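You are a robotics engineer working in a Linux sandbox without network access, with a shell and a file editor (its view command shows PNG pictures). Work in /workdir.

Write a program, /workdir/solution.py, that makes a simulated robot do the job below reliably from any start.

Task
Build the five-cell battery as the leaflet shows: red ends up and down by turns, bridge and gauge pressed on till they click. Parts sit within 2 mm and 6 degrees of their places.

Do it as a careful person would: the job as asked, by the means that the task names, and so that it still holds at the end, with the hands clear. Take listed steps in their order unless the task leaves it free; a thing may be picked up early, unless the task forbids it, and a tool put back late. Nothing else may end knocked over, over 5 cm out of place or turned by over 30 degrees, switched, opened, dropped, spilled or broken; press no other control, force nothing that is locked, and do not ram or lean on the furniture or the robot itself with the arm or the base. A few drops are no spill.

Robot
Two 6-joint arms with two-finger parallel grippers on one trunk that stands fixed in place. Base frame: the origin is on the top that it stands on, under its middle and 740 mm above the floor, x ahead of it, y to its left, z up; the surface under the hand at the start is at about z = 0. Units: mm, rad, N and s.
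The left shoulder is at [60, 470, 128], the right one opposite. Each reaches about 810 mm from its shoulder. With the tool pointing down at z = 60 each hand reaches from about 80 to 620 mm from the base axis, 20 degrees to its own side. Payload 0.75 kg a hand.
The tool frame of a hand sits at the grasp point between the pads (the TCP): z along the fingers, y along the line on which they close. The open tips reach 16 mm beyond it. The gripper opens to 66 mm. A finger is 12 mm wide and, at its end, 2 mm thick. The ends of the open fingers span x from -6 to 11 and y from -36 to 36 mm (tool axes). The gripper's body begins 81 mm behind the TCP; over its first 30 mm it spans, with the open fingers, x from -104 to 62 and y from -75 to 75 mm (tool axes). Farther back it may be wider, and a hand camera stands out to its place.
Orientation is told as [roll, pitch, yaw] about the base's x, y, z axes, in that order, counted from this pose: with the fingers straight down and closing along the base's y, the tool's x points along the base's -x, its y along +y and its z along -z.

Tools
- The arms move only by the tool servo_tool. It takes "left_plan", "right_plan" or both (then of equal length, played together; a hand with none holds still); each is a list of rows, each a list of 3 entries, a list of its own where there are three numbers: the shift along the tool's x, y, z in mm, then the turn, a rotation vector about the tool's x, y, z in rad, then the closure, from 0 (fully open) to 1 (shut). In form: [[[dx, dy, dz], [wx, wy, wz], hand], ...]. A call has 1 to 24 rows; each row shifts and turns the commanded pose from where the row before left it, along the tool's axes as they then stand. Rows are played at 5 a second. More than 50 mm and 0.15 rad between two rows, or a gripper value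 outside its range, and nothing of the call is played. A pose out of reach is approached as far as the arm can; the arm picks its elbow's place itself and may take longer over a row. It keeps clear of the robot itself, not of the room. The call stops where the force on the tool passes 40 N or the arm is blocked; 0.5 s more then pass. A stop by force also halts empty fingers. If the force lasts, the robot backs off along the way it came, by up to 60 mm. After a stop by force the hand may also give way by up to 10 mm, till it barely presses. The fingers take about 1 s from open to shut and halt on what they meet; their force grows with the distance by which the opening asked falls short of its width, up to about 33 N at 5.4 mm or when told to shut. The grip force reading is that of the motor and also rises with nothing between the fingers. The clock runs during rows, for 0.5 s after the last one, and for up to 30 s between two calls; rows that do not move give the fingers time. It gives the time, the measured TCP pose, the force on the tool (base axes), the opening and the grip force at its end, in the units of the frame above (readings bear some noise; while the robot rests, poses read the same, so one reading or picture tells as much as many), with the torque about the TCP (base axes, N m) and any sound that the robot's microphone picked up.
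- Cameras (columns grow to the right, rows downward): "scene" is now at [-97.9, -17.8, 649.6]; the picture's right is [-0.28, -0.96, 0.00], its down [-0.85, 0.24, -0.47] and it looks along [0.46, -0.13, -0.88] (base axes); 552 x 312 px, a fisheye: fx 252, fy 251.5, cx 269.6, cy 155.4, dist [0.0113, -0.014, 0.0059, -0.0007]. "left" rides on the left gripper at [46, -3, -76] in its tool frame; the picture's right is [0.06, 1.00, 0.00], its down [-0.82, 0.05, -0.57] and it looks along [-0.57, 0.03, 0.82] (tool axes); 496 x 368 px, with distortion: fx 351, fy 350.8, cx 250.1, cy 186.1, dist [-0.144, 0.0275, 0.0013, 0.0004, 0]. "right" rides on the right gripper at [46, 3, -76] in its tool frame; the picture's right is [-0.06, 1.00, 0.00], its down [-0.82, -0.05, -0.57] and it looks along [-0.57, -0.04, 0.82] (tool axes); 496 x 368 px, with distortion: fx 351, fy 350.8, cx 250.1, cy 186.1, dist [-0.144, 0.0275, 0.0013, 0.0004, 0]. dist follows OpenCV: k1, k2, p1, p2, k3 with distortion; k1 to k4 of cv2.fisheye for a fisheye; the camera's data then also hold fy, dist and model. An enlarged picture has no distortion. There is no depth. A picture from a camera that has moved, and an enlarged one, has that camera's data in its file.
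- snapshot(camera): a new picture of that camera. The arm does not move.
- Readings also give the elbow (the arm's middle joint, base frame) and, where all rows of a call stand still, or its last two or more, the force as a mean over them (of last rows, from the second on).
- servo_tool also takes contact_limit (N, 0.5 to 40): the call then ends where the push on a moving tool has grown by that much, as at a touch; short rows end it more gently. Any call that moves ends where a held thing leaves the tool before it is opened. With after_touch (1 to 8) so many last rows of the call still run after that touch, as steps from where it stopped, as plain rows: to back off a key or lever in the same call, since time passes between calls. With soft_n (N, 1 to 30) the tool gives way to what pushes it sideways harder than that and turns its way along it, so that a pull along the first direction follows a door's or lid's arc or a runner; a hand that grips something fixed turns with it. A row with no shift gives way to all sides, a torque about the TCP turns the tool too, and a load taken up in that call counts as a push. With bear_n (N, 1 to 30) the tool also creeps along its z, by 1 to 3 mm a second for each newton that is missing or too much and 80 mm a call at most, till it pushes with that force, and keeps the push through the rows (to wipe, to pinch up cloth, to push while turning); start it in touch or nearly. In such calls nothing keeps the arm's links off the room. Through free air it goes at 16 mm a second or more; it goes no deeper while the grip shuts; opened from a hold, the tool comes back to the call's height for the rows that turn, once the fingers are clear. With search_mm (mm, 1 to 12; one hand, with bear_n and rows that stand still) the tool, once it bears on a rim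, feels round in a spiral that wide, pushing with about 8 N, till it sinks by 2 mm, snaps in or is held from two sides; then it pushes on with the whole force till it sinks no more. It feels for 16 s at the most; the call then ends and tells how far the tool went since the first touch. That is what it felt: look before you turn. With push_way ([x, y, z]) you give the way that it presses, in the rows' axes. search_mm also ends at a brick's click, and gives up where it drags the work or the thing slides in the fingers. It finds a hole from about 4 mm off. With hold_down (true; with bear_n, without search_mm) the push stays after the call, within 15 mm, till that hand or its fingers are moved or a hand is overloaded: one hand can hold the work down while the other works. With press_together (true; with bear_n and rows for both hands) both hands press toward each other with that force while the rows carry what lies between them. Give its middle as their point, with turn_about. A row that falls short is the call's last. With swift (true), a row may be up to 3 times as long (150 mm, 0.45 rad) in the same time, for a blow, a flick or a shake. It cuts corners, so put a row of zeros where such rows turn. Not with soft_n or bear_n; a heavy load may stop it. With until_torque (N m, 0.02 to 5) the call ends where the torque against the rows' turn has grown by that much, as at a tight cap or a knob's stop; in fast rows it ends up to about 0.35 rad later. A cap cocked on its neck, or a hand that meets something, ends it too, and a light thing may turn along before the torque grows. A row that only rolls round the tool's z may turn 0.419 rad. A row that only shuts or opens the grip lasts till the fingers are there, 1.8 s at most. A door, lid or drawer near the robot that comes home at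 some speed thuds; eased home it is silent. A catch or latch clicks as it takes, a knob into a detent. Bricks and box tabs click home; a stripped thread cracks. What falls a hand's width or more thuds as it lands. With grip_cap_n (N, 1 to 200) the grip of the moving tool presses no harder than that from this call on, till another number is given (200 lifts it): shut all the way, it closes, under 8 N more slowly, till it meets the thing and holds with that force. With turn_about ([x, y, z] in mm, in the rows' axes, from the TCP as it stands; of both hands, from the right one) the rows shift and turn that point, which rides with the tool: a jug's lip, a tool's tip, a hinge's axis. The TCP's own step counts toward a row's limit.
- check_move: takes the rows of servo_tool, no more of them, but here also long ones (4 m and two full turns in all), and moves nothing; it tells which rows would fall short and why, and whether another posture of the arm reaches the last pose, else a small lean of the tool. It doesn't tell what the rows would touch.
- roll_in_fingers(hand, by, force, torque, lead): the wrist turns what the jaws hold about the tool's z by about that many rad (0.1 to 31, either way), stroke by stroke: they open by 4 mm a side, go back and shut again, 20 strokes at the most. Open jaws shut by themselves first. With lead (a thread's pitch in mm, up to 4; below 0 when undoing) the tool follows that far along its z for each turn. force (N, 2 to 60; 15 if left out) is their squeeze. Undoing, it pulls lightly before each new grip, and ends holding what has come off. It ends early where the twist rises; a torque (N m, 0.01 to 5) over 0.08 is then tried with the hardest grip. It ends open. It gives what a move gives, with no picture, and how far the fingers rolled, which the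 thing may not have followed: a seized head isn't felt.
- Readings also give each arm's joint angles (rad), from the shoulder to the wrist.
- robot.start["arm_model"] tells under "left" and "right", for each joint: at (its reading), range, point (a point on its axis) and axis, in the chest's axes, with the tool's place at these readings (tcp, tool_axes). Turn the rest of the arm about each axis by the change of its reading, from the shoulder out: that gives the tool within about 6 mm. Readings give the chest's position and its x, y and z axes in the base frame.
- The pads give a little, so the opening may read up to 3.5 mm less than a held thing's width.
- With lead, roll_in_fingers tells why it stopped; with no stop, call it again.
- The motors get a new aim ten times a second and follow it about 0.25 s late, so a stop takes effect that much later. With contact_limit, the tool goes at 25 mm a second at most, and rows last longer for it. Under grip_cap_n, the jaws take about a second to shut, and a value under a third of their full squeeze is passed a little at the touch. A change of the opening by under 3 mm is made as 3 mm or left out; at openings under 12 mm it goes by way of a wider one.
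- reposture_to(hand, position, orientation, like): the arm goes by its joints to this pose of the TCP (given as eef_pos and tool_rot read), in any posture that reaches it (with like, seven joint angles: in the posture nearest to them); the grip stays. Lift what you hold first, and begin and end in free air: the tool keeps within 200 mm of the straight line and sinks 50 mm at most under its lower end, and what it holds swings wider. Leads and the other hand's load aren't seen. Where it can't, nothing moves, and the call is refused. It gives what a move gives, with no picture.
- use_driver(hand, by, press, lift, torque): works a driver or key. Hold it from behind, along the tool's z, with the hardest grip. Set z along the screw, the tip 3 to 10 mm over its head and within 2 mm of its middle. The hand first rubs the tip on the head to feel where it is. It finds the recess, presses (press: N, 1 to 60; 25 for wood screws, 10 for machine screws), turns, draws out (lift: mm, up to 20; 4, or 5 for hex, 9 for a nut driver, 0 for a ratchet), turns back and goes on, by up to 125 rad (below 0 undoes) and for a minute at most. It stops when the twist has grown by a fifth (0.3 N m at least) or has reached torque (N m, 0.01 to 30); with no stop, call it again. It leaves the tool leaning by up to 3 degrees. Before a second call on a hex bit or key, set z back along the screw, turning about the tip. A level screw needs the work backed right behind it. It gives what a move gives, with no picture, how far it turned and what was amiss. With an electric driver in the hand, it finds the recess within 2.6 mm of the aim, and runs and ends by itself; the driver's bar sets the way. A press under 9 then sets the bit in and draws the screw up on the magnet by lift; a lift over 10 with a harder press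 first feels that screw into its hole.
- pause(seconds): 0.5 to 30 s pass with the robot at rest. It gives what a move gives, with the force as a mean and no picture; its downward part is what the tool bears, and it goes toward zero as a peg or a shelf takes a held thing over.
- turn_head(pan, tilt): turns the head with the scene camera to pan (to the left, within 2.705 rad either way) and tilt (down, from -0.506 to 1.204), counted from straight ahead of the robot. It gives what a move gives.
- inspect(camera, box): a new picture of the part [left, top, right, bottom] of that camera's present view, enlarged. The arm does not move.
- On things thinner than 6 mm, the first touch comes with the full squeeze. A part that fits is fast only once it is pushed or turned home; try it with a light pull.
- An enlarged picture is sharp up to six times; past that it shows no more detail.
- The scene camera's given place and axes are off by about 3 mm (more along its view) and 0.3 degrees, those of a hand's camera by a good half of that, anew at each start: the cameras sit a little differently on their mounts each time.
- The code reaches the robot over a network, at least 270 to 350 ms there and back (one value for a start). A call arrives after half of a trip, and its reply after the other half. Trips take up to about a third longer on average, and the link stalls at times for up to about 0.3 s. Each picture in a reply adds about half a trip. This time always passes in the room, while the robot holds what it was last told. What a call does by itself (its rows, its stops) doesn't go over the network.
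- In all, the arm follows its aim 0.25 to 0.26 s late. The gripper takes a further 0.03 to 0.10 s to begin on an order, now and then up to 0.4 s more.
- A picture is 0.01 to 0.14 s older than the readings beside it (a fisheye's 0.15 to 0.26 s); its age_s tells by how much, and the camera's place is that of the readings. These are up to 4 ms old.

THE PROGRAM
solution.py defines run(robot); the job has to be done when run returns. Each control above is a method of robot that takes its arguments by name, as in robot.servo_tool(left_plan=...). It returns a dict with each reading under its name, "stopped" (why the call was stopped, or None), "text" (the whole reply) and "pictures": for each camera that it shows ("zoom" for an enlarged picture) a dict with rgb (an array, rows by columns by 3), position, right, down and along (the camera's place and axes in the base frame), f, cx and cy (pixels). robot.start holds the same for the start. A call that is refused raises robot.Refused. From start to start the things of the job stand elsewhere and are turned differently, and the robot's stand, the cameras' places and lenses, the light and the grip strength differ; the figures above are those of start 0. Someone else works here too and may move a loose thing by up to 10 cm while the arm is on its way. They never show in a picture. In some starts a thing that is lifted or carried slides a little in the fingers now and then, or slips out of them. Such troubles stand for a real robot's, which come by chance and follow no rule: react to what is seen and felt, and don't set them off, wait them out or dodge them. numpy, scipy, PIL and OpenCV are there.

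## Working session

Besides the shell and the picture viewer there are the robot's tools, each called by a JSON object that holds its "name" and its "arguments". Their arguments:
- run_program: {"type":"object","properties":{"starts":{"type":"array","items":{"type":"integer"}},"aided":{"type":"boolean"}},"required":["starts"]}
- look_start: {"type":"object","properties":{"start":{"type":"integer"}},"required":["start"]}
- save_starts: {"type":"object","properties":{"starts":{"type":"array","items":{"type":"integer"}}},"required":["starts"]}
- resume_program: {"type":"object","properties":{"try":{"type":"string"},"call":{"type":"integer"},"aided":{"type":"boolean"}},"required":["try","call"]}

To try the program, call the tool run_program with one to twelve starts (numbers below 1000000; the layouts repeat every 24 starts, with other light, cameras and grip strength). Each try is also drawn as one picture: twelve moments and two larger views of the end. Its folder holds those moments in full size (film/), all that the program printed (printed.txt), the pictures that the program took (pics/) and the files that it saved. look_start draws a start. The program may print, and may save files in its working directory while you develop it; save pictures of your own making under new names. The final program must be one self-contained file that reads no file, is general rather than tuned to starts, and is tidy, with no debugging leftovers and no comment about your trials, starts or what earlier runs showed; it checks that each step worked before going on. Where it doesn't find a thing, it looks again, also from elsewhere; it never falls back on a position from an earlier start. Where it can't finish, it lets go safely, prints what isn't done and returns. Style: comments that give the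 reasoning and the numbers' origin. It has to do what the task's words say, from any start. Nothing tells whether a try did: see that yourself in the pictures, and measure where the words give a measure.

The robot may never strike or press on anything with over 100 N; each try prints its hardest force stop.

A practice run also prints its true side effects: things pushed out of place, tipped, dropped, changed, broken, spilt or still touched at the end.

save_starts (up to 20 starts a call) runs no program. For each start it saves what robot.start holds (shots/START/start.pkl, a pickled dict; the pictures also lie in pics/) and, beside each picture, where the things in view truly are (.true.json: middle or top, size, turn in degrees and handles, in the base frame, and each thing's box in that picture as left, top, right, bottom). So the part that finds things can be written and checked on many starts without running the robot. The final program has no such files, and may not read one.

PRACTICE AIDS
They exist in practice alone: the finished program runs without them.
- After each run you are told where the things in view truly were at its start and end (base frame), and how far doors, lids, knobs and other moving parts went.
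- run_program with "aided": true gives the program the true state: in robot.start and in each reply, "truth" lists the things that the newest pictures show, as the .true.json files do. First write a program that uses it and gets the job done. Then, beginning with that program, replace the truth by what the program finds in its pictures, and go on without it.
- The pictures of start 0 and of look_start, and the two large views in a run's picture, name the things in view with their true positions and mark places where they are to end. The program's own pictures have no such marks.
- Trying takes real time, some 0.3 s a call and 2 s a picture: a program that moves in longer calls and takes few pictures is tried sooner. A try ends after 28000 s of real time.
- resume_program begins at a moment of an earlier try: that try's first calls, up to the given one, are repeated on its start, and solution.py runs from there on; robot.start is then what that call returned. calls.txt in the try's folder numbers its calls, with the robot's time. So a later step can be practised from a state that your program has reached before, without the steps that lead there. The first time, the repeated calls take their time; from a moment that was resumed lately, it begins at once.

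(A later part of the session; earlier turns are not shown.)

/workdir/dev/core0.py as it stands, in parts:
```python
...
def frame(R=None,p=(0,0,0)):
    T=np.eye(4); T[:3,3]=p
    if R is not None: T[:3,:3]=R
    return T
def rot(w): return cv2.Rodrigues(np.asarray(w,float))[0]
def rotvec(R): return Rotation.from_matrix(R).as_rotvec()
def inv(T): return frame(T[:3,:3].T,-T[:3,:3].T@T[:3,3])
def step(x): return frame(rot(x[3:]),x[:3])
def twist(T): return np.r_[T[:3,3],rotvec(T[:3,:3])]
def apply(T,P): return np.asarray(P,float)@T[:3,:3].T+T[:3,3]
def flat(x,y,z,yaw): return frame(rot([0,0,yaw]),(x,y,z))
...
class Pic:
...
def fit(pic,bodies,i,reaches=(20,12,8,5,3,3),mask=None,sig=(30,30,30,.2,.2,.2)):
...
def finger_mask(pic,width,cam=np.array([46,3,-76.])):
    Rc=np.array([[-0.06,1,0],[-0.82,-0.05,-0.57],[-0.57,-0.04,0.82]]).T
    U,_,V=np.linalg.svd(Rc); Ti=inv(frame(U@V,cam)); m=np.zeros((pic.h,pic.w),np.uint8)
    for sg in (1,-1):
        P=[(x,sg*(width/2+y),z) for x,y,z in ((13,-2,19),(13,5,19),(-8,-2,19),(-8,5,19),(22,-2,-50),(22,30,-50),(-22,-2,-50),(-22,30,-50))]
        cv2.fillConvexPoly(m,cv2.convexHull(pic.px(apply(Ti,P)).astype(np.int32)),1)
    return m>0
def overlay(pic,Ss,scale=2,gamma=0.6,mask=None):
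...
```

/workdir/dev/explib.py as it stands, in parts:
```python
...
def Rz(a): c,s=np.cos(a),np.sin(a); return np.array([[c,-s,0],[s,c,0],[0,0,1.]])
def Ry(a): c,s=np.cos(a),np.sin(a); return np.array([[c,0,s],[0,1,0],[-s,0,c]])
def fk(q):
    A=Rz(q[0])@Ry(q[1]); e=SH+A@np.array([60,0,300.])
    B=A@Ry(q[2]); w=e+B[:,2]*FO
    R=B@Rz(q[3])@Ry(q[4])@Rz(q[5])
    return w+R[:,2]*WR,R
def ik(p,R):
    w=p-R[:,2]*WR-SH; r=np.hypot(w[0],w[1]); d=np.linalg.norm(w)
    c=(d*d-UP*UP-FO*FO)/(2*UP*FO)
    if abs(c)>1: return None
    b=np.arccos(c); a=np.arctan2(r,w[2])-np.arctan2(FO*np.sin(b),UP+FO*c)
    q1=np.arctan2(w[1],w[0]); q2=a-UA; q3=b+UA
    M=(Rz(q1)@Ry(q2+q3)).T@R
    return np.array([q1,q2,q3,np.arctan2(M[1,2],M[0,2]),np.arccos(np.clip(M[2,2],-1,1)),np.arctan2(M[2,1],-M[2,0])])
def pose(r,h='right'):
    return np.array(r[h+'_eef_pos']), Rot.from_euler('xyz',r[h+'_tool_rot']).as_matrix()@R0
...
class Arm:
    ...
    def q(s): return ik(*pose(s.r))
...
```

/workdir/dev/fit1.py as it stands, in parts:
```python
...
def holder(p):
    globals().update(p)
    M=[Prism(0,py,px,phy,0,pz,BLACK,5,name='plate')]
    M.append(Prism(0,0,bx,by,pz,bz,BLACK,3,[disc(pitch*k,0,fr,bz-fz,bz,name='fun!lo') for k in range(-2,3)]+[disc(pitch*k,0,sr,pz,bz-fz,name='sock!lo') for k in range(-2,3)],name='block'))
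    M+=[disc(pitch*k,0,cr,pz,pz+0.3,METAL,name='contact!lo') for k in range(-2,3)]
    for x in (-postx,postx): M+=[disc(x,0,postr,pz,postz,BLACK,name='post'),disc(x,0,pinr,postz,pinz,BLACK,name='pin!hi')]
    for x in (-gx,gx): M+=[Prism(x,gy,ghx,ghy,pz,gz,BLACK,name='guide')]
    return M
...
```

```bash
cd /workdir; cat > dev/fit4.py <<'E'
import sys; sys.path.insert(0,'/workdir/dev')
from core0 import *
import explib as X, pickle, fit1
par=dict(px=82,py=-8,phy=30,pz=5.4,bx=62,by=14,bz=25.4,pitch=24,sr=9.5,cr=5,cz=5.4,postx=72,postr=6.4,postz=48,pinr=3.9,pinz=75,gx=28.25,gy=-28,ghx=3.2,ghy=4,gz=24,fr=11,fz=1.4)
M=fit1.holder(par)
L=pickle.load(open('/workdir/runs/007_start9/log.pkl','rb'))
Tw=flat(282,-190,0,np.radians(-91))@frame(p=(0,8,0))
err=frame(rot(np.radians([1.3,1.5,-2.9])));q0=None;out=[];rows=[]
for e in L[1:]:
    if e['tag']=='holder':
        pic=Pic(e['r']['pictures']['zoom']); T=frame(err[:3,:3]@pic.T[:3,:3],pic.T[:3,3]+err[:3,3])
        B=[(M,inv(T)@Tw)]; S=fit(pic,B,0,(16,12,8,5,3,2,2),finger_mask(pic,66),sig=(30,30,30,.05,.05,.05))
        Tc=Tw@inv(B[0][1]); err=frame(Tc[:3,:3]@pic.T[:3,:3].T,Tc[:3,3]-pic.T[:3,3])
        p,R=X.pose(e['read']); Tr=frame(R,p)
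        qj=np.delete(e['read']['right_joint angles'],2)
        Tcam=frame(np.array([[-0.06,1,0],[-0.82,-0.05,-0.57],[-0.57,-0.04,0.82]]).T,(46.8,3.25,-76.2))
        if q0 is None: q0=e['cmd']; Tcam0=inv(Tr)@pic.T; im=overlay(pic,[S],3.2)
        Tq=pic.T@inv(Tcam0); qc=X.ik(Tq[:3,3],Tq[:3,:3])
        pc=apply(inv(pic.T),apply(Tw,[0,0,25])); pt=apply(B[0][1],[0,0,25])
        print('cmd %5.1f'%((e['cmd']-q0)[0]*1e3),np.round((X.ik(p,R)-e['cmd'])*1e3,1),np.round((qj-e['cmd'])*1e3,1),np.round((qc-e['cmd'])*1e3,1),pt-pc,np.degrees(rotvec(err[:3,:3])))
cv2.imwrite('/workdir/tmp/a.png',im[150:900])
E
python3 dev/fit4.py | head -38
```

```text
cmd   0.0 [  0.4 -10.6  -4.9  -2.7   1.7   0.9] [ 1.4 -9.5 -6.6 -3.   1.5 -0.6] [  0.4 -10.6  -4.9  -2.7   1.7   0.9] [-1.88  5.63  3.24] [ 1.44  1.67 -2.96]
cmd   4.0 [  3.5 -12.8   1.1  -7.7  -3.1   4.3] [  4.4 -11.5  -0.6  -7.   -2.5   2.4] [ 5.5 -9.1 -0.6 -6.7 -2.5  5.7] [-1.32  5.7   2.85] [ 1.53  1.47 -2.91]
cmd   8.0 [  1.4 -10.4   5.9  -6.3  -6.    1.1] [ 1.4 -8.5  3.4 -5.  -4.5  0.4] [ 2.3 -9.5  4.3 -4.9 -4.6  2.5] [-1.37  5.63  2.83] [ 1.37  1.5  -3.02]
cmd  12.0 [  0.8 -12.7   9.3  -9.2  -9.2  -1.8] [  1.4 -10.5   7.4  -9.   -8.5  -2.6] [  1.7 -11.1   8.   -8.6  -7.3  -0.5] [-1.51  5.63  2.57] [ 1.45  1.53 -3.  ]
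cmd  16.0 [ -0.6 -10.9  11.6  -6.3  -2.   -4.7] [-0.6 -9.5  9.4 -6.  -2.5 -4.6] [  0.6 -10.5  11.   -6.1  -1.7  -2.3] [-1.36  5.66  2.51] [ 1.31  1.56 -3.04]
cmd  20.0 [  2.4  -9.7  13.  -11.1  -3.6   5.4] [  2.4  -8.5  12.4 -10.   -2.5   5.4] [ 2.4 -9.2 12.4 -9.6 -3.7  6. ] [-0.99  5.77  2.71] [ 1.27  1.58 -3.03]
cmd  24.0 [-1.3 -8.8 12.5 -6.5 -2.6  1.9] [-1.6 -7.5 10.4 -7.  -3.5  1.4] [-0.5 -8.3 11.7 -5.4 -2.6  2.9] [-0.77  5.82  2.54] [ 1.35  1.72 -3.  ]
cmd  28.0 [  0.2 -11.1  15.3 -10.4  -7.1   1.3] [-0.6 -9.5 13.4 -9.  -7.5 -0.6] [  0.8 -11.   13.9  -9.4  -5.9   2. ] [-0.84  6.02  2.16] [ 1.25  1.52 -3.03]
cmd  32.0 [ -0.3 -10.9  13.9  -6.6  -5.2  -0.7] [-1.6 -9.5 11.4 -6.  -5.5 -1.6] [ -0.1 -11.   13.8  -5.5  -5.5   0.7] [-0.71  5.87  2.26] [ 1.27  1.59 -3.  ]
cmd  28.0 [ 2.3 -6.6  8.2 -1.5 -1.4  1.8] [ 2.4 -5.5  6.4 -2.  -0.5  1.4] [ 2.8 -6.5  8.  -1.4 -1.4  2.9] [-0.78  5.94  2.38] [ 1.25  1.47 -3.04]
cmd  24.0 [ 6.2 -1.8  2.7 -6.4  0.1  7.4] [ 6.4 -0.5  2.4 -7.   0.5  6.4] [ 7.2 -1.4  2.3 -5.7  0.6  8.9] [-0.81  6.07  2.4 ] [ 1.39  1.57 -2.96]
cmd  20.0 [ 5.5  2.2 -0.5 -2.4  3.5  8.7] [ 5.4  3.5 -1.6 -3.   4.5  7.4] [ 6.6  2.4 -1.1 -1.7  3.9  9.9] [-0.89  5.89  2.28] [ 1.36  1.51 -2.97]
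cmd  16.0 [ 3.7  6.5 -4.6 -2.2  7.4  7.7] [ 2.4  7.5 -5.6  0.   6.5  6.4] [ 3.3  6.4 -4.9 -0.9  7.5  7.7] [-1.1   5.97  2.51] [ 1.35  1.53 -2.98]
cmd  12.0 [ 3.7 10.9 -5.4 -1.9  2.2  1.5] [ 3.4 11.5 -6.6  0.   1.5 -0.6] [ 2.9 10.7 -5.8 -0.5  2.4  0.6] [-1.22  5.88  2.54] [ 1.34  1.49 -3.  ]
cmd   8.0 [ 4.4 13.7 -1.3 -9.1 -4.3  2.6] [ 3.4 15.5 -3.6 -6.  -2.5  1.4] [ 4.8 14.2 -1.9 -6.5 -3.4  3.8] [-1.19  5.22  2.57] [ 1.42  1.43 -2.99]
cmd   4.0 [ 4.3 16.9 -4.  -3.4  0.3  4.1] [ 4.4 18.5 -5.6 -2.   1.5  4.4] [ 4.9 17.6 -4.9 -2.8  0.7  5.7] [-1.3   5.59  2.73] [ 1.4   1.5  -2.96]
cmd   0.0 [ 2.2 20.4 -6.8  0.5  3.5  4.1] [ 2.4 22.5 -7.6  2.   3.5  2.4] [ 2.6 21.  -7.7  1.3  4.5  3.5] [-1.34  5.35  2.75] [ 1.35  1.63 -2.97]
cmd  -4.0 [ 4.9 21.9 -4.7 -4.  -1.5  6.7] [ 5.4 22.5 -6.6 -3.  -1.5  6.4] [ 5.1 22.4 -5.4 -2.4 -0.7  7.8] [-1.46  5.12  2.88] [ 1.43  1.6  -2.93]
cmd  -8.0 [ 1.9 23.  -6.7 -0.1  3.3  4.7] [ 2.4 24.5 -7.6  1.   2.5  3.4] [ 1.5 23.5 -6.5  1.5  2.1  5.4] [-1.53  5.02  3.  ] [ 1.51  1.69 -2.83]
cmd -12.0 [ 3.9 20.3 -3.3 -2.6 -0.2  2.3] [ 2.4 21.5 -4.6 -2.   1.5 -0.6] [ 4.7 20.4 -3.4 -1.5  0.4  2.3] [-1.63  4.66  2.9 ] [ 1.36  1.66 -3.01]
cmd -16.0 [ 1.3 22.6 -5.1  1.3  3.1 -0.3] [ 1.4 24.5 -8.6  2.   3.5 -2.6] [ 2.2 24.  -7.2  2.6  4.7  0.1] [-1.65  4.84  2.95] [ 1.37  1.59 -2.98]
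cmd -20.0 [ 3.  20.8 -2.7 -0.6  2.5  2.9] [ 1.4 22.5 -5.6 -1.   2.5  1.4] [ 3.  21.  -3.6  0.2  3.3  3.4] [-1.98  4.74  2.93] [ 1.38  1.62 -3.02]
cmd -24.0 [ 5.2 21.4 -3.1 -3.3  1.6  6.7] [ 5.4 23.5 -3.6 -2.   1.5  5.4] [ 5.8 21.9 -3.7 -2.5  1.2  7.5] [-1.9   4.5   3.14] [ 1.4   1.57 -3.02]
cmd -28.0 [ 3.4 22.  -4.9  0.3  3.9  6. ] [ 2.4 23.5 -7.6  2.   5.5  4.4] [ 3.3 22.7 -5.2  1.6  4.4  6.4] [-2.24  4.18  3.31] [ 1.37  1.52 -3.04]
cmd -32.0 [ 4.5 21.4 -4.9 -2.   1.3  1.7] [ 5.4 24.5 -6.6 -1.   2.5  1.4] [ 5.1 22.7 -6.7 -1.2  3.4  2.5] [-2.35  4.31  3.11] [ 1.48  1.42 -2.96]
cmd -28.0 [ 1.7 16.4 -0.  -5.9 -2.6 -3.1] [ 2.4 18.5 -2.6 -5.  -1.5 -2.6] [ 2.7 17.7 -1.2 -5.4 -1.3 -1. ] [-2.3   4.36  3.18] [ 1.44  1.43 -3.  ]
cmd -24.0 [-1.2 13.   3.5 -6.1 -4.9  2.1] [-1.6 14.5  2.4 -6.  -5.5  0.4] [-0.3 13.2  3.2 -5.6 -5.3  2.6] [-2.09  4.3   3.11] [ 1.43  1.53 -3.03]
cmd -20.0 [ 2.8  7.8  7.4 -8.9 -0.5  3.7] [ 1.4 10.5  5.4 -8.   0.5  3.4] [ 2.7  8.6  6.2 -7.6  0.4  4.7] [-1.95  4.43  3.09] [ 1.4   1.61 -3.04]
cmd -16.0 [ 1.1  4.1  9.3 -8.7 -3.3  1.9] [ 1.4  4.5  7.4 -8.  -3.5 -0.6] [ 1.1  4.4  8.2 -7.  -2.4  0.7] [-1.92  4.71  3.09] [ 1.37  1.6  -3.03]
cmd -12.0 [  1.7  -0.3   7.9 -10.9  -0.3  -0. ] [ 0.4  0.5  6.4 -9.  -0.5 -0.6] [ 1.2  0.2  7.6 -9.3 -0.5  0.4] [-2.07  4.79  3.39] [ 1.37  1.67 -3.01]
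cmd  -8.0 [ 2.3 -3.8  9.5 -4.4 -1.3 -1.9] [ 2.4 -3.5  8.4 -2.  -2.5 -3.6] [ 1.9 -3.8  9.3 -2.3 -1.8 -2.1] [-1.84  4.99  2.94] [ 1.33  1.7  -3.02]
cmd  -4.0 [-0.2 -7.6 11.6 -7.3 -5.2 -4.7] [-0.6 -5.5  9.4 -6.  -4.5 -5.6] [-0.1 -7.1 10.4 -6.3 -4.4 -5.2] [-1.9   5.23  3.07] [ 1.36  1.74 -3.04]
cmd   0.0 [  1.5  -8.8  10.1 -11.6  -4.1   4.1] [  1.4  -7.5   7.4 -10.   -3.5   2.4] [ 1.1 -9.   9.1 -9.9 -3.2  4.4] [-1.68  5.25  3.06] [ 1.31  1.59 -3.  ]
cmd   4.0 [-0.4 -9.   9.6 -7.4 -3.3  0.4] [-1.6 -8.5  8.4 -6.  -2.5  0.4] [-0.3 -8.7  8.7 -6.  -2.3  1. ] [-1.54  5.34  3.02] [ 1.28  1.66 -3.05]
cmd   8.0 [  3.1 -11.4  11.5 -11.4  -6.7   3.8] [  3.4 -10.5  10.4 -10.   -6.5   1.4] [  3.6 -10.9  11.2 -10.3  -6.2   4. ] [-1.53  5.51  2.82] [ 1.35  1.62 -2.97]
cmd  12.0 [  1.6 -10.4  14.9  -8.   -8.    0.7] [ 1.4 -7.5 12.4 -7.  -6.5 -0.6] [ 2.1 -8.9 12.6 -6.2 -5.3  1.6] [-1.07  5.38  2.56] [ 1.42  1.53 -2.94]
cmd  16.0 [  1.7  -9.7  14.9 -10.8  -7.2   0.5] [  0.4  -7.5  13.4 -11.   -7.5  -0.6] [  2.8  -9.5  13.3 -10.2  -5.9   1. ] [-1.17  5.6   2.55] [ 1.27  1.59 -3.05]
cmd  16.0 [  3.   -6.1   6.4 -10.5  -4.4  -0.2] [  2.4  -6.5   6.4 -11.   -5.5  -0.6] [ 3.7 -6.9  7.1 -9.4 -4.9  0.9] [-1.16  5.68  2.54] [ 1.31  1.39 -3.06]
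```

View /workdir/tmp/a.png

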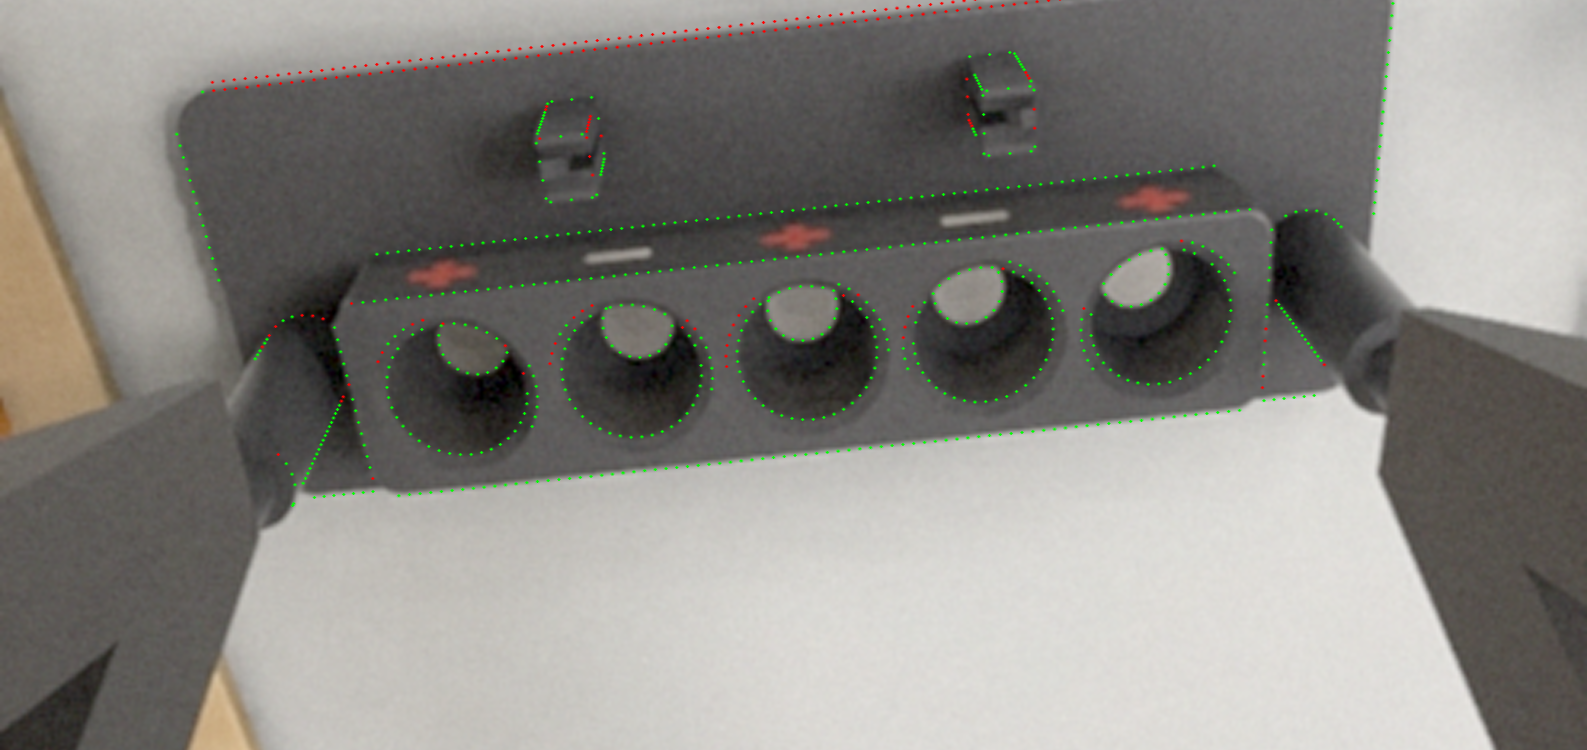

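```bash
cd /workdir; cat > dev/an1.py <<'E'
import sys; sys.path.insert(0,'/workdir/dev')
from core0 import *
import explib as X, pickle
def J(q):
    p,R=X.fk(q); out=[]
    for j in range(6):
        d=np.zeros(6); d[j]=1e-6; p1,R1=X.fk(q+d); out.append(np.r_[(p1-p)/1e-6/1000,rotvec(R1@R.T)/1e-6])
    return np.array(out).T
L=pickle.load(open('/workdir/runs/007_start9/log.pkl','rb'))
A=[];B=[]
for e in L:
    if 'cmd' in e and 'right_eef_pos' in e['r']:
        r=e['r']; q=X.ik(*X.pose(r)); A.append(q-e['cmd']); B.append(J(q).T@np.r_[r['right_wrist_force'],r['right_moment']])
A=np.array(A);B=np.array(B)
for j in range(6):
    k,c=np.polyfit(A[:,j],B[:,j],1); print(j,'K',round(k,1),'zero at mrad',round(-c/k*1e3,1),'res',np.std(B[:,j]-k*A[:,j]-c).round(3),'tau range',B[:,j].min().round(2),B[:,j].max().round(2))
for run in ('005_start0','006_start9'):
  L=pickle.load(open(f'/workdir/runs/{run}/log.pkl','rb'))
  for e in L[:70]:
    if e['tag']=='play':
        r=e['r']; q=X.ik(*X.pose(r)); print(e['cmd'],np.round((q-e['cmd'])*1e3),J(q).T@np.r_[r['right_wrist_force'],r['right_moment']])
E
python3 dev/an1.py
cat > dev/an2.py <<'E'
import sys; sys.path.insert(0,'/workdir/dev')
from core0 import *
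import explib as X, pickle, fit1
from scipy.optimize import least_squares
par,V=pickle.load(open('/workdir/tmp/fit1.pkl','rb'))
V=[v for v in V if v['e']['tag']=='holder']
Tc=[]
for v in V:
    p,R=X.pose(v['e']['read']); Tc.append(twist(inv(frame(R,p))@v['pic'].T))
Tcam=step(np.mean(Tc,0)); print(np.mean(Tc,0),np.std(Tc,0)*[1,1,1,1e3,1e3,1e3],Tcam)
def res(x,mode):
    out=[]
    for v in V:
        Tq=v['pic'].T@inv(Tcam); q=X.ik(Tq[:3,3],Tq[:3,:3])
        p,R=X.fk(q); w=p-R[:,2]*200; e=X.SH+X.Rz(q[0])@X.Ry(q[1])@[60,0,300]
        rad=np.array([np.cos(q[0]),np.sin(q[0]),0])
        ax5=X.Rz(q[0])@X.Ry(q[1]+q[2])@X.Rz(q[3])[:,1]; ax4=(w-e)/300
        m=np.cross(R[:,2],[0,0,-1])
        g=np.array([0,(w-X.SH)@rad/400,(w-e)@rad/300,m@ax4,m@ax5,0])
        p,R=X.fk(q+x[:6]+g*x[6:12]*mode)
        T=inv(frame(R,p)@Tcam@step(x[12:18]))@flat(290+x[18],-190+x[19],0,np.radians(-91)+x[20])
        d=twist(inv(v['T'])@T); out.append(np.r_[d[:3]/0.3,d[3:]/0.003])
    return np.r_[np.concatenate(out),x[:6]/0.04,x[6:12]/0.02,x[12:15]/1.7,x[15:18]/0.004,x[18:20]/2,x[20]/0.02]
for mode in (0,1):
    s=least_squares(res,np.zeros(21),args=(mode,),loss='soft_l1'); print(np.degrees(s.x[:12]),s.x[12:15],np.degrees(s.x[15:18]),s.x[18:])
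    print(s.fun[:6*len(V)].reshape(-1,6)*[.3,.3,.3,.172,.172,.172])
E
python3 dev/an2.py
```

```text
0 K 10.8 zero at mrad 1.8 res 0.177 tau range -0.37 0.45
1 K -5.4 zero at mrad 11.6 res 0.216 tau range -0.42 0.52
2 K 122.9 zero at mrad 3.5 res 0.375 tau range -1.54 1.57
3 K 15.2 zero at mrad -6.0 res 0.106 tau range -0.27 0.3
4 K -81.3 zero at mrad -1.7 res 0.397 tau range -0.81 0.76
5 K 1.3 zero at mrad -1.3 res 0.022 tau range -0.03 0.09
[1.1  0.26 1.41 0.   1.47 2.43] [  9.  -9.  19. -12.   0.   5.] [-0.31  0.44  1.55 -0.17  1.01 -0.02]
[1.15 0.11 1.62 0.   1.42 1.7 ] [  1.  32.  -4. -15.   2.  15.] [-0.21 -0.04 -1.5  -0.1  -0.94 -0.  ]
[ 1.11 -0.04  1.8   0.    1.38  0.87] [  9.  27.  -5. -13.   2.  17.] [ 0.01  0.21 -0.89  0.02 -0.63 -0.  ]
[ 0.97 -0.1   1.86  0.    1.37 -0.06] [  6.  19.   0. -13.   1.  12.] [ 0.05 -0.14 -1.29 -0.   -0.72 -0.01]
[ 0.85 -0.01  1.77  0.    1.39 -0.96] [  4.  -4.   3. -12.   3.   8.] [-0.14  0.44  1.78 -0.11  0.86  0.  ]
[ 0.83  0.14  1.57  0.    1.43 -1.77] [  6.  -7.   6. -10.   2.   9.] [0.29 0.38 1.33 0.13 0.66 0.03]
[ 0.9   0.28  1.38  0.    1.48 -2.49] [ 1. -7.  5. -9.  2.  6.] [-0.04  0.82  1.63 -0.06  0.74  0.  ]
[ 0.94  0.24  1.61  0.    1.28 -2.45] [  0.  30.  -8. -10.   7.   2.] [-0.05 -0.12 -1.44 -0.02 -0.9  -0.02]
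[ 0.91  0.08  1.84  0.    1.22 -0.9 ] [  2.  26.  -4. -10.   5.  -6.] [ 0.   -0.01 -1.12 -0.03 -0.67 -0.02]
[ 0.45 -0.08  2.19  0.62  1.01 -1.7 ] [  1.  23.  -6. -10.   0.  -2.] [-0.14 -0.05 -1.4   0.27 -0.72 -0.02]
[ 0.89 -0.51  2.82  1.1   0.11 -1.2 ] [-13.  14.  -2.  51.   4. -66.] [-0.06 -0.33 -1.4   0.05 -0.21 -0.01]
[ 1.51 -0.14  2.26 -0.62  0.96  1.62] [  0. -13.  24. -17.  -6.  11.] [-0.25  0.11  1.05  0.24  0.46  0.02]
[1.05 0.06 1.86 0.   1.22 0.81] [  5.  -7.  17. -17.  -9.  12.] [-0.22  0.69  1.77 -0.05  0.7   0.02]
[1.06 0.23 1.64 0.   1.28 2.39] [  5.  -7.  15. -15.  -3.   4.] [0.18 0.41 1.44 0.14 0.85 0.02]
[ 1.25  0.65  1.04 -0.24  1.82  2.56] [  3.  -4.  18. -10.  -8.   4.] [-0.4   0.33  1.61  0.02  1.14 -0.05]
[0.89 0.25 1.41 0.21 1.75 0.66] [  6.  30.  -1. -15.  -4.   1.] [ 0.    0.06 -1.45  0.17 -0.98  0.02]
[ 1.09  0.26  1.41 -0.23  1.74 -0.74] [ 0. 30. -1. -8. -1.  6.] [-0.31 -0.19 -1.21 -0.26 -0.68  0.03]
[ 1.09  0.28  1.5  -0.23  1.62 -0.71] [  1.  11.  -9. -10.   6.  -1.] [ 0.24 -0.39 -0.94 -0.05 -0.37 -0.01]
[ 0.12 -0.56  2.35  0.    1.36 -0.15] [  2.  12.  -5.  -6.  -3. -12.] [ 0.14 -0.12 -1.19  0.14 -0.57 -0.  ]
[ 0.12 -0.55  2.4   0.    1.3  -0.15] [-2. -7. -4. -3. -1. -4.] [-0.03 -0.43 -1.05 -0.07 -0.07 -0.01]
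[ 0.12 -0.56  2.35 -0.    1.36 -0.15] [-3.  6. 16. -2. -8. -4.] [ 0.27  0.58  0.89  0.28 -0.14  0.  ]
[-0.01 -0.35  2.19  0.    1.3  -1.84] [ -5. -11.  10.   4.   2.  -3.] [0.1  0.37 1.03 0.08 0.41 0.01]
[-0.01 -0.3   2.27  0.    1.17 -1.84] [-15.  -8.  -8.   6.   4. -18.] [-0.01 -0.36 -0.39  0.    0.12  0.01]
[-0.01 -0.35  2.19 -0.    1.3  -1.84] [-12.  19.  16.   4. -12. -12.] [ 0.03  0.74  0.81  0.05 -0.14 -0.  ]
[ 1.03 -0.1   1.89  0.    1.35  1.03] [  3. -12.  -5.  -4.   3.   5.] [-0.07 -0.46 -0.66 -0.04 -0.08 -0.  ]
[ 1.56 -0.16  2.22 -0.58  1.15  1.82] [ 4. 18. -2. -8.  6.  6.] [ 0.41 -0.06 -1.06 -0.1  -0.56  0.03]
[ 0.99 -0.52  2.4  -0.09  0.92  0.24] [  8.  13.  -6. -14.   6.  13.] [ 0.23 -0.01 -0.58  0.15 -0.28  0.03]
[ 0.78 -0.11  1.91  0.    1.35 -0.79] [  3. -11.  15.  -5.  -9.   5.] [ 0.12  0.41  1.27  0.02  0.49 -0.03]
[ 0.75  0.01  1.76  0.    1.37 -1.61] [ 2. -9.  9. -2. -0.  3.] [-0.09  0.05  0.78 -0.07  0.48  0.  ]
[ 0.8   0.14  1.6   0.    1.4  -2.35] [-2. -8. 14. -3. -8. -1.] [ 0.14  0.47  1.35  0.04  0.63 -0.02]
[0.99 0.06 1.7  0.   1.38 0.89] [-1. 27. -7. -5.  3. -7.] [-0.1  -0.2  -1.76 -0.1  -1.05  0.01]
[1.05 0.04 1.73 0.   1.37 1.84] [ 1. 22. -1. -7. -2. -1.] [-0.02 -0.08 -1.36 -0.   -0.82 -0.  ]
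[0.99 0.15 1.58 0.   1.41 2.56] [ 6. -7. 11. -7. -2.  1.] [ 0.17  0.54  1.52  0.07  0.78 -0.03]
[0.72 0.21 1.46 0.29 1.8  0.74] [ 4. -6.  8. -9. -3.  5.] [ 0.13  0.4   1.16 -0.17  0.47  0.02]
[ 1.03  0.27  1.38 -0.23  1.86 -0.57] [-1. -6. 11. -1. -6.  6.] [-0.27  0.21  1.28  0.1   0.65 -0.  ]
[ 1.53 -0.15  2.23 -0.59  1.11  1.81] [-2. 21. -4. -2.  3. -2.] [ 0.39 -0.16 -1.39 -0.16 -0.7   0.03]
[ 0.99  0.18  1.51 -0.19  1.74 -0.58] [ 7. -8. 12. -9. -6.  5.] [-0.17  0.18  1.42  0.1   0.82  0.09]
[0.77 0.14 1.57 0.24 1.68 0.77] [ 7. 25. -5. -9.  0. -1.] [ 0.08 -0.02 -1.11  0.12 -0.83 -0.  ]
[ 46.52   2.96 -76.18  -0.47  -0.5    1.58] [0.42 0.36 0.16 0.82 1.13 0.56] [[ -0.06  -0.82  -0.57  46.52]
 [  1.    -0.05  -0.03   2.96]
 [ -0.    -0.58   0.82 -76.18]
 [  0.     0.     0.     1.  ]]
[-0.49  0.18 -0.19  1.86 -0.33  1.91  0.    0.   -0.    0.    0.   -0.  ] [-0.43  0.87 -0.51] [ 0.08 -0.03  0.  ] [1.46 1.92 0.  ]
[[ 0.03 -0.01  0.03 -0.15  0.14  0.01]
 [-0.27 -0.06  0.04  0.09  0.03  0.  ]
 [ 0.16 -0.17  0.24 -0.19 -0.03 -0.02]
 [-0.27 -0.12 -0.56  0.14  0.11  0.03]
 [ 0.16  0.24  0.57 -0.13 -0.38  0.17]
 [-0.08 -0.09 -0.05 -0.33  0.23 -0.08]
 [ 0.13  0.31 -0.27  0.05  0.05  0.05]
 [-0.27 -0.11  0.5  -0.15  0.22  0.04]
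 [ 0.06 -0.07 -0.22  0.06 -0.01 -0.01]
 [-0.07  0.02  0.15 -0.11 -0.07 -0.02]
 [ 0.06  0.18 -0.42  0.07 -0.07 -0.12]
 [ 0.07 -0.16  0.01  0.4  -0.26 -0.01]
 [ 0.22  0.13 -0.03  0.23  0.09 -0.03]]
[-0.48  0.12 -0.18  1.85 -0.28  1.89  0.    0.04 -0.04  0.09  0.06 -0.  ] [-0.49  0.74 -0.32] [ 0.09 -0.03  0.01] [1.43 1.81 0.  ]
[[ 0.03  0.02  0.01 -0.16  0.14  0.  ]
 [-0.26 -0.08  0.1   0.11  0.02  0.03]
 [ 0.15 -0.17  0.27 -0.18 -0.01 -0.02]
 [-0.29 -0.11 -0.56  0.14  0.13  0.03]
 [ 0.14  0.24  0.57 -0.13 -0.36  0.16]
 [-0.08 -0.1  -0.05 -0.34  0.25 -0.08]
 [ 0.16  0.32 -0.3   0.04  0.05  0.05]
 [-0.24 -0.1   0.48 -0.16  0.23  0.03]
 [-0.01 -0.1  -0.21  0.03 -0.01 -0.02]
 [-0.04  0.06  0.14 -0.1  -0.07 -0.01]
 [ 0.07  0.15 -0.38  0.09 -0.08 -0.09]
 [ 0.09 -0.14 -0.    0.41 -0.27 -0.  ]
 [ 0.18  0.11 -0.03  0.2   0.1  -0.05]]
```

```bash
cd /workdir; ls; ls dev runs; cat dev/explib.py
```

```text
dev
mont.py
pics
runs
shots
solution.py
start0
tmp
dev:
an1.py
an2.py
core0.py
explib.py
fit1.py
fit2.py
fit3.py
fit4.py
kin0.py

runs:
003_start0
004_start0
005_start0
006_start9
007_start9
import numpy as np, pickle, cv2, time
from scipy.spatial.transform import Rotation as Rot
np.set_printoptions(precision=2,suppress=True,linewidth=160)
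R0=np.diag([-1.,1,-1])
LOG=[]
SH=np.array([60,-470,128.]);UP=np.hypot(60,300);UA=np.arctan2(60,300);FO=300.;WR=199.8
LO=np.array([-3.054,-1.815,0.035,-3.054,-1.832,-3.054]);HI=np.array([3.054,1.221,3.106,3.054,2.199,3.054])
def Rz(a): c,s=np.cos(a),np.sin(a); return np.array([[c,-s,0],[s,c,0],[0,0,1.]])
def Ry(a): c,s=np.cos(a),np.sin(a); return np.array([[c,0,s],[0,1,0],[-s,0,c]])
def fk(q):
    A=Rz(q[0])@Ry(q[1]); e=SH+A@np.array([60,0,300.])
    B=A@Ry(q[2]); w=e+B[:,2]*FO
    R=B@Rz(q[3])@Ry(q[4])@Rz(q[5])
    return w+R[:,2]*WR,R
def ik(p,R):
    w=p-R[:,2]*WR-SH; r=np.hypot(w[0],w[1]); d=np.linalg.norm(w)
    c=(d*d-UP*UP-FO*FO)/(2*UP*FO)
    if abs(c)>1: return None
    b=np.arccos(c); a=np.arctan2(r,w[2])-np.arctan2(FO*np.sin(b),UP+FO*c)
    q1=np.arctan2(w[1],w[0]); q2=a-UA; q3=b+UA
    M=(Rz(q1)@Ry(q2+q3)).T@R
    return np.array([q1,q2,q3,np.arctan2(M[1,2],M[0,2]),np.arccos(np.clip(M[2,2],-1,1)),np.arctan2(M[2,1],-M[2,0])])
def pose(r,h='right'):
    return np.array(r[h+'_eef_pos']), Rot.from_euler('xyz',r[h+'_tool_rot']).as_matrix()@R0
def ori(yaw=0,pitch=0,roll=0):
    return Rot.from_euler('xyz',np.radians([roll,pitch,yaw])).as_matrix()@R0
def proj(p,P):
    d=np.array(P,float)-p['position']
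    x,y,z=d@p['right'],d@p['down'],d@p['along']
    k=p['dist']
    if p['model']=='fisheye':
        rr=np.hypot(x,y); th=np.arctan2(rr,z)
        td=th*(1+k[0]*th**2+k[1]*th**4+k[2]*th**6+k[3]*th**8)
        return p['cx']+p['f']*td*x/rr, p['cy']+p['fy']*td*y/rr
    x/=z;y/=z;r2=x*x+y*y;s=1+k[0]*r2+k[1]*r2*r2
    return p['cx']+p['f']*x*s, p['cy']+p['fy']*y*s
def rec(tag,r,**k):
    LOG.append(dict(tag=tag,r=r,wall=time.time(),**k)); return r
def dump():
    pickle.dump(LOG,open('log.pkl','wb'))
class Arm:
    def __init__(s,robot):
        s.robot=robot; s.r=robot.start; s.cmd=ik(*pose(s.r)); s.g=0
    def q(s): return ik(*pose(s.r))
    def play(s,qs,g=None,tag='play',**k):
        if g is not None: s.g=g
        for i in range(0,len(qs),24):
            rows=[];p,R=fk(s.cmd)
            for q in qs[i:i+24]:
                p1,R1=fk(q)
                rows.append([[float(v) for v in R.T@(p1-p)],[float(v) for v in Rot.from_matrix(R.T@R1).as_rotvec()],s.g]); p,R=p1,R1; s.cmd=np.array(q)
            s.r=rec(tag,s.robot.servo_tool(right_plan=rows,**k),cmd=s.cmd.copy(),qs=np.array(qs[i:i+24]))
            if s.r['stopped']: print('STOP',s.r['stopped'])
    def goq(s,q,g=None,hold=0,step=35,astep=0.13):
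        n=1
        while True:
            qs=[s.cmd+(q-s.cmd)*(i+1)/n for i in range(n)]
            ps=[fk(a) for a in [s.cmd]+qs]
            if all(np.linalg.norm(a[0]-b[0])<step and Rot.from_matrix(a[1].T@b[1]).magnitude()<astep for a,b in zip(ps,ps[1:])): break
            n+=1
        s.play(qs+[q]*hold,g)
    def go(s,p,R,g=None,hold=2):
        q=ik(np.array(p,float),R)
        if q is None or (q<LO).any() or (q>HI).any(): print('unreachable',p); return False
        s.goq(q,g,hold); return True
CAM=np.array([46,3,-76.])
def view(P,yaw,pitch,d,off=20):
    R=ori(yaw,pitch); ray=np.array([-np.sin(np.radians(off)),0,np.cos(np.radians(off))])
    return np.array(P)-R@(CAM+ray*d),R
```

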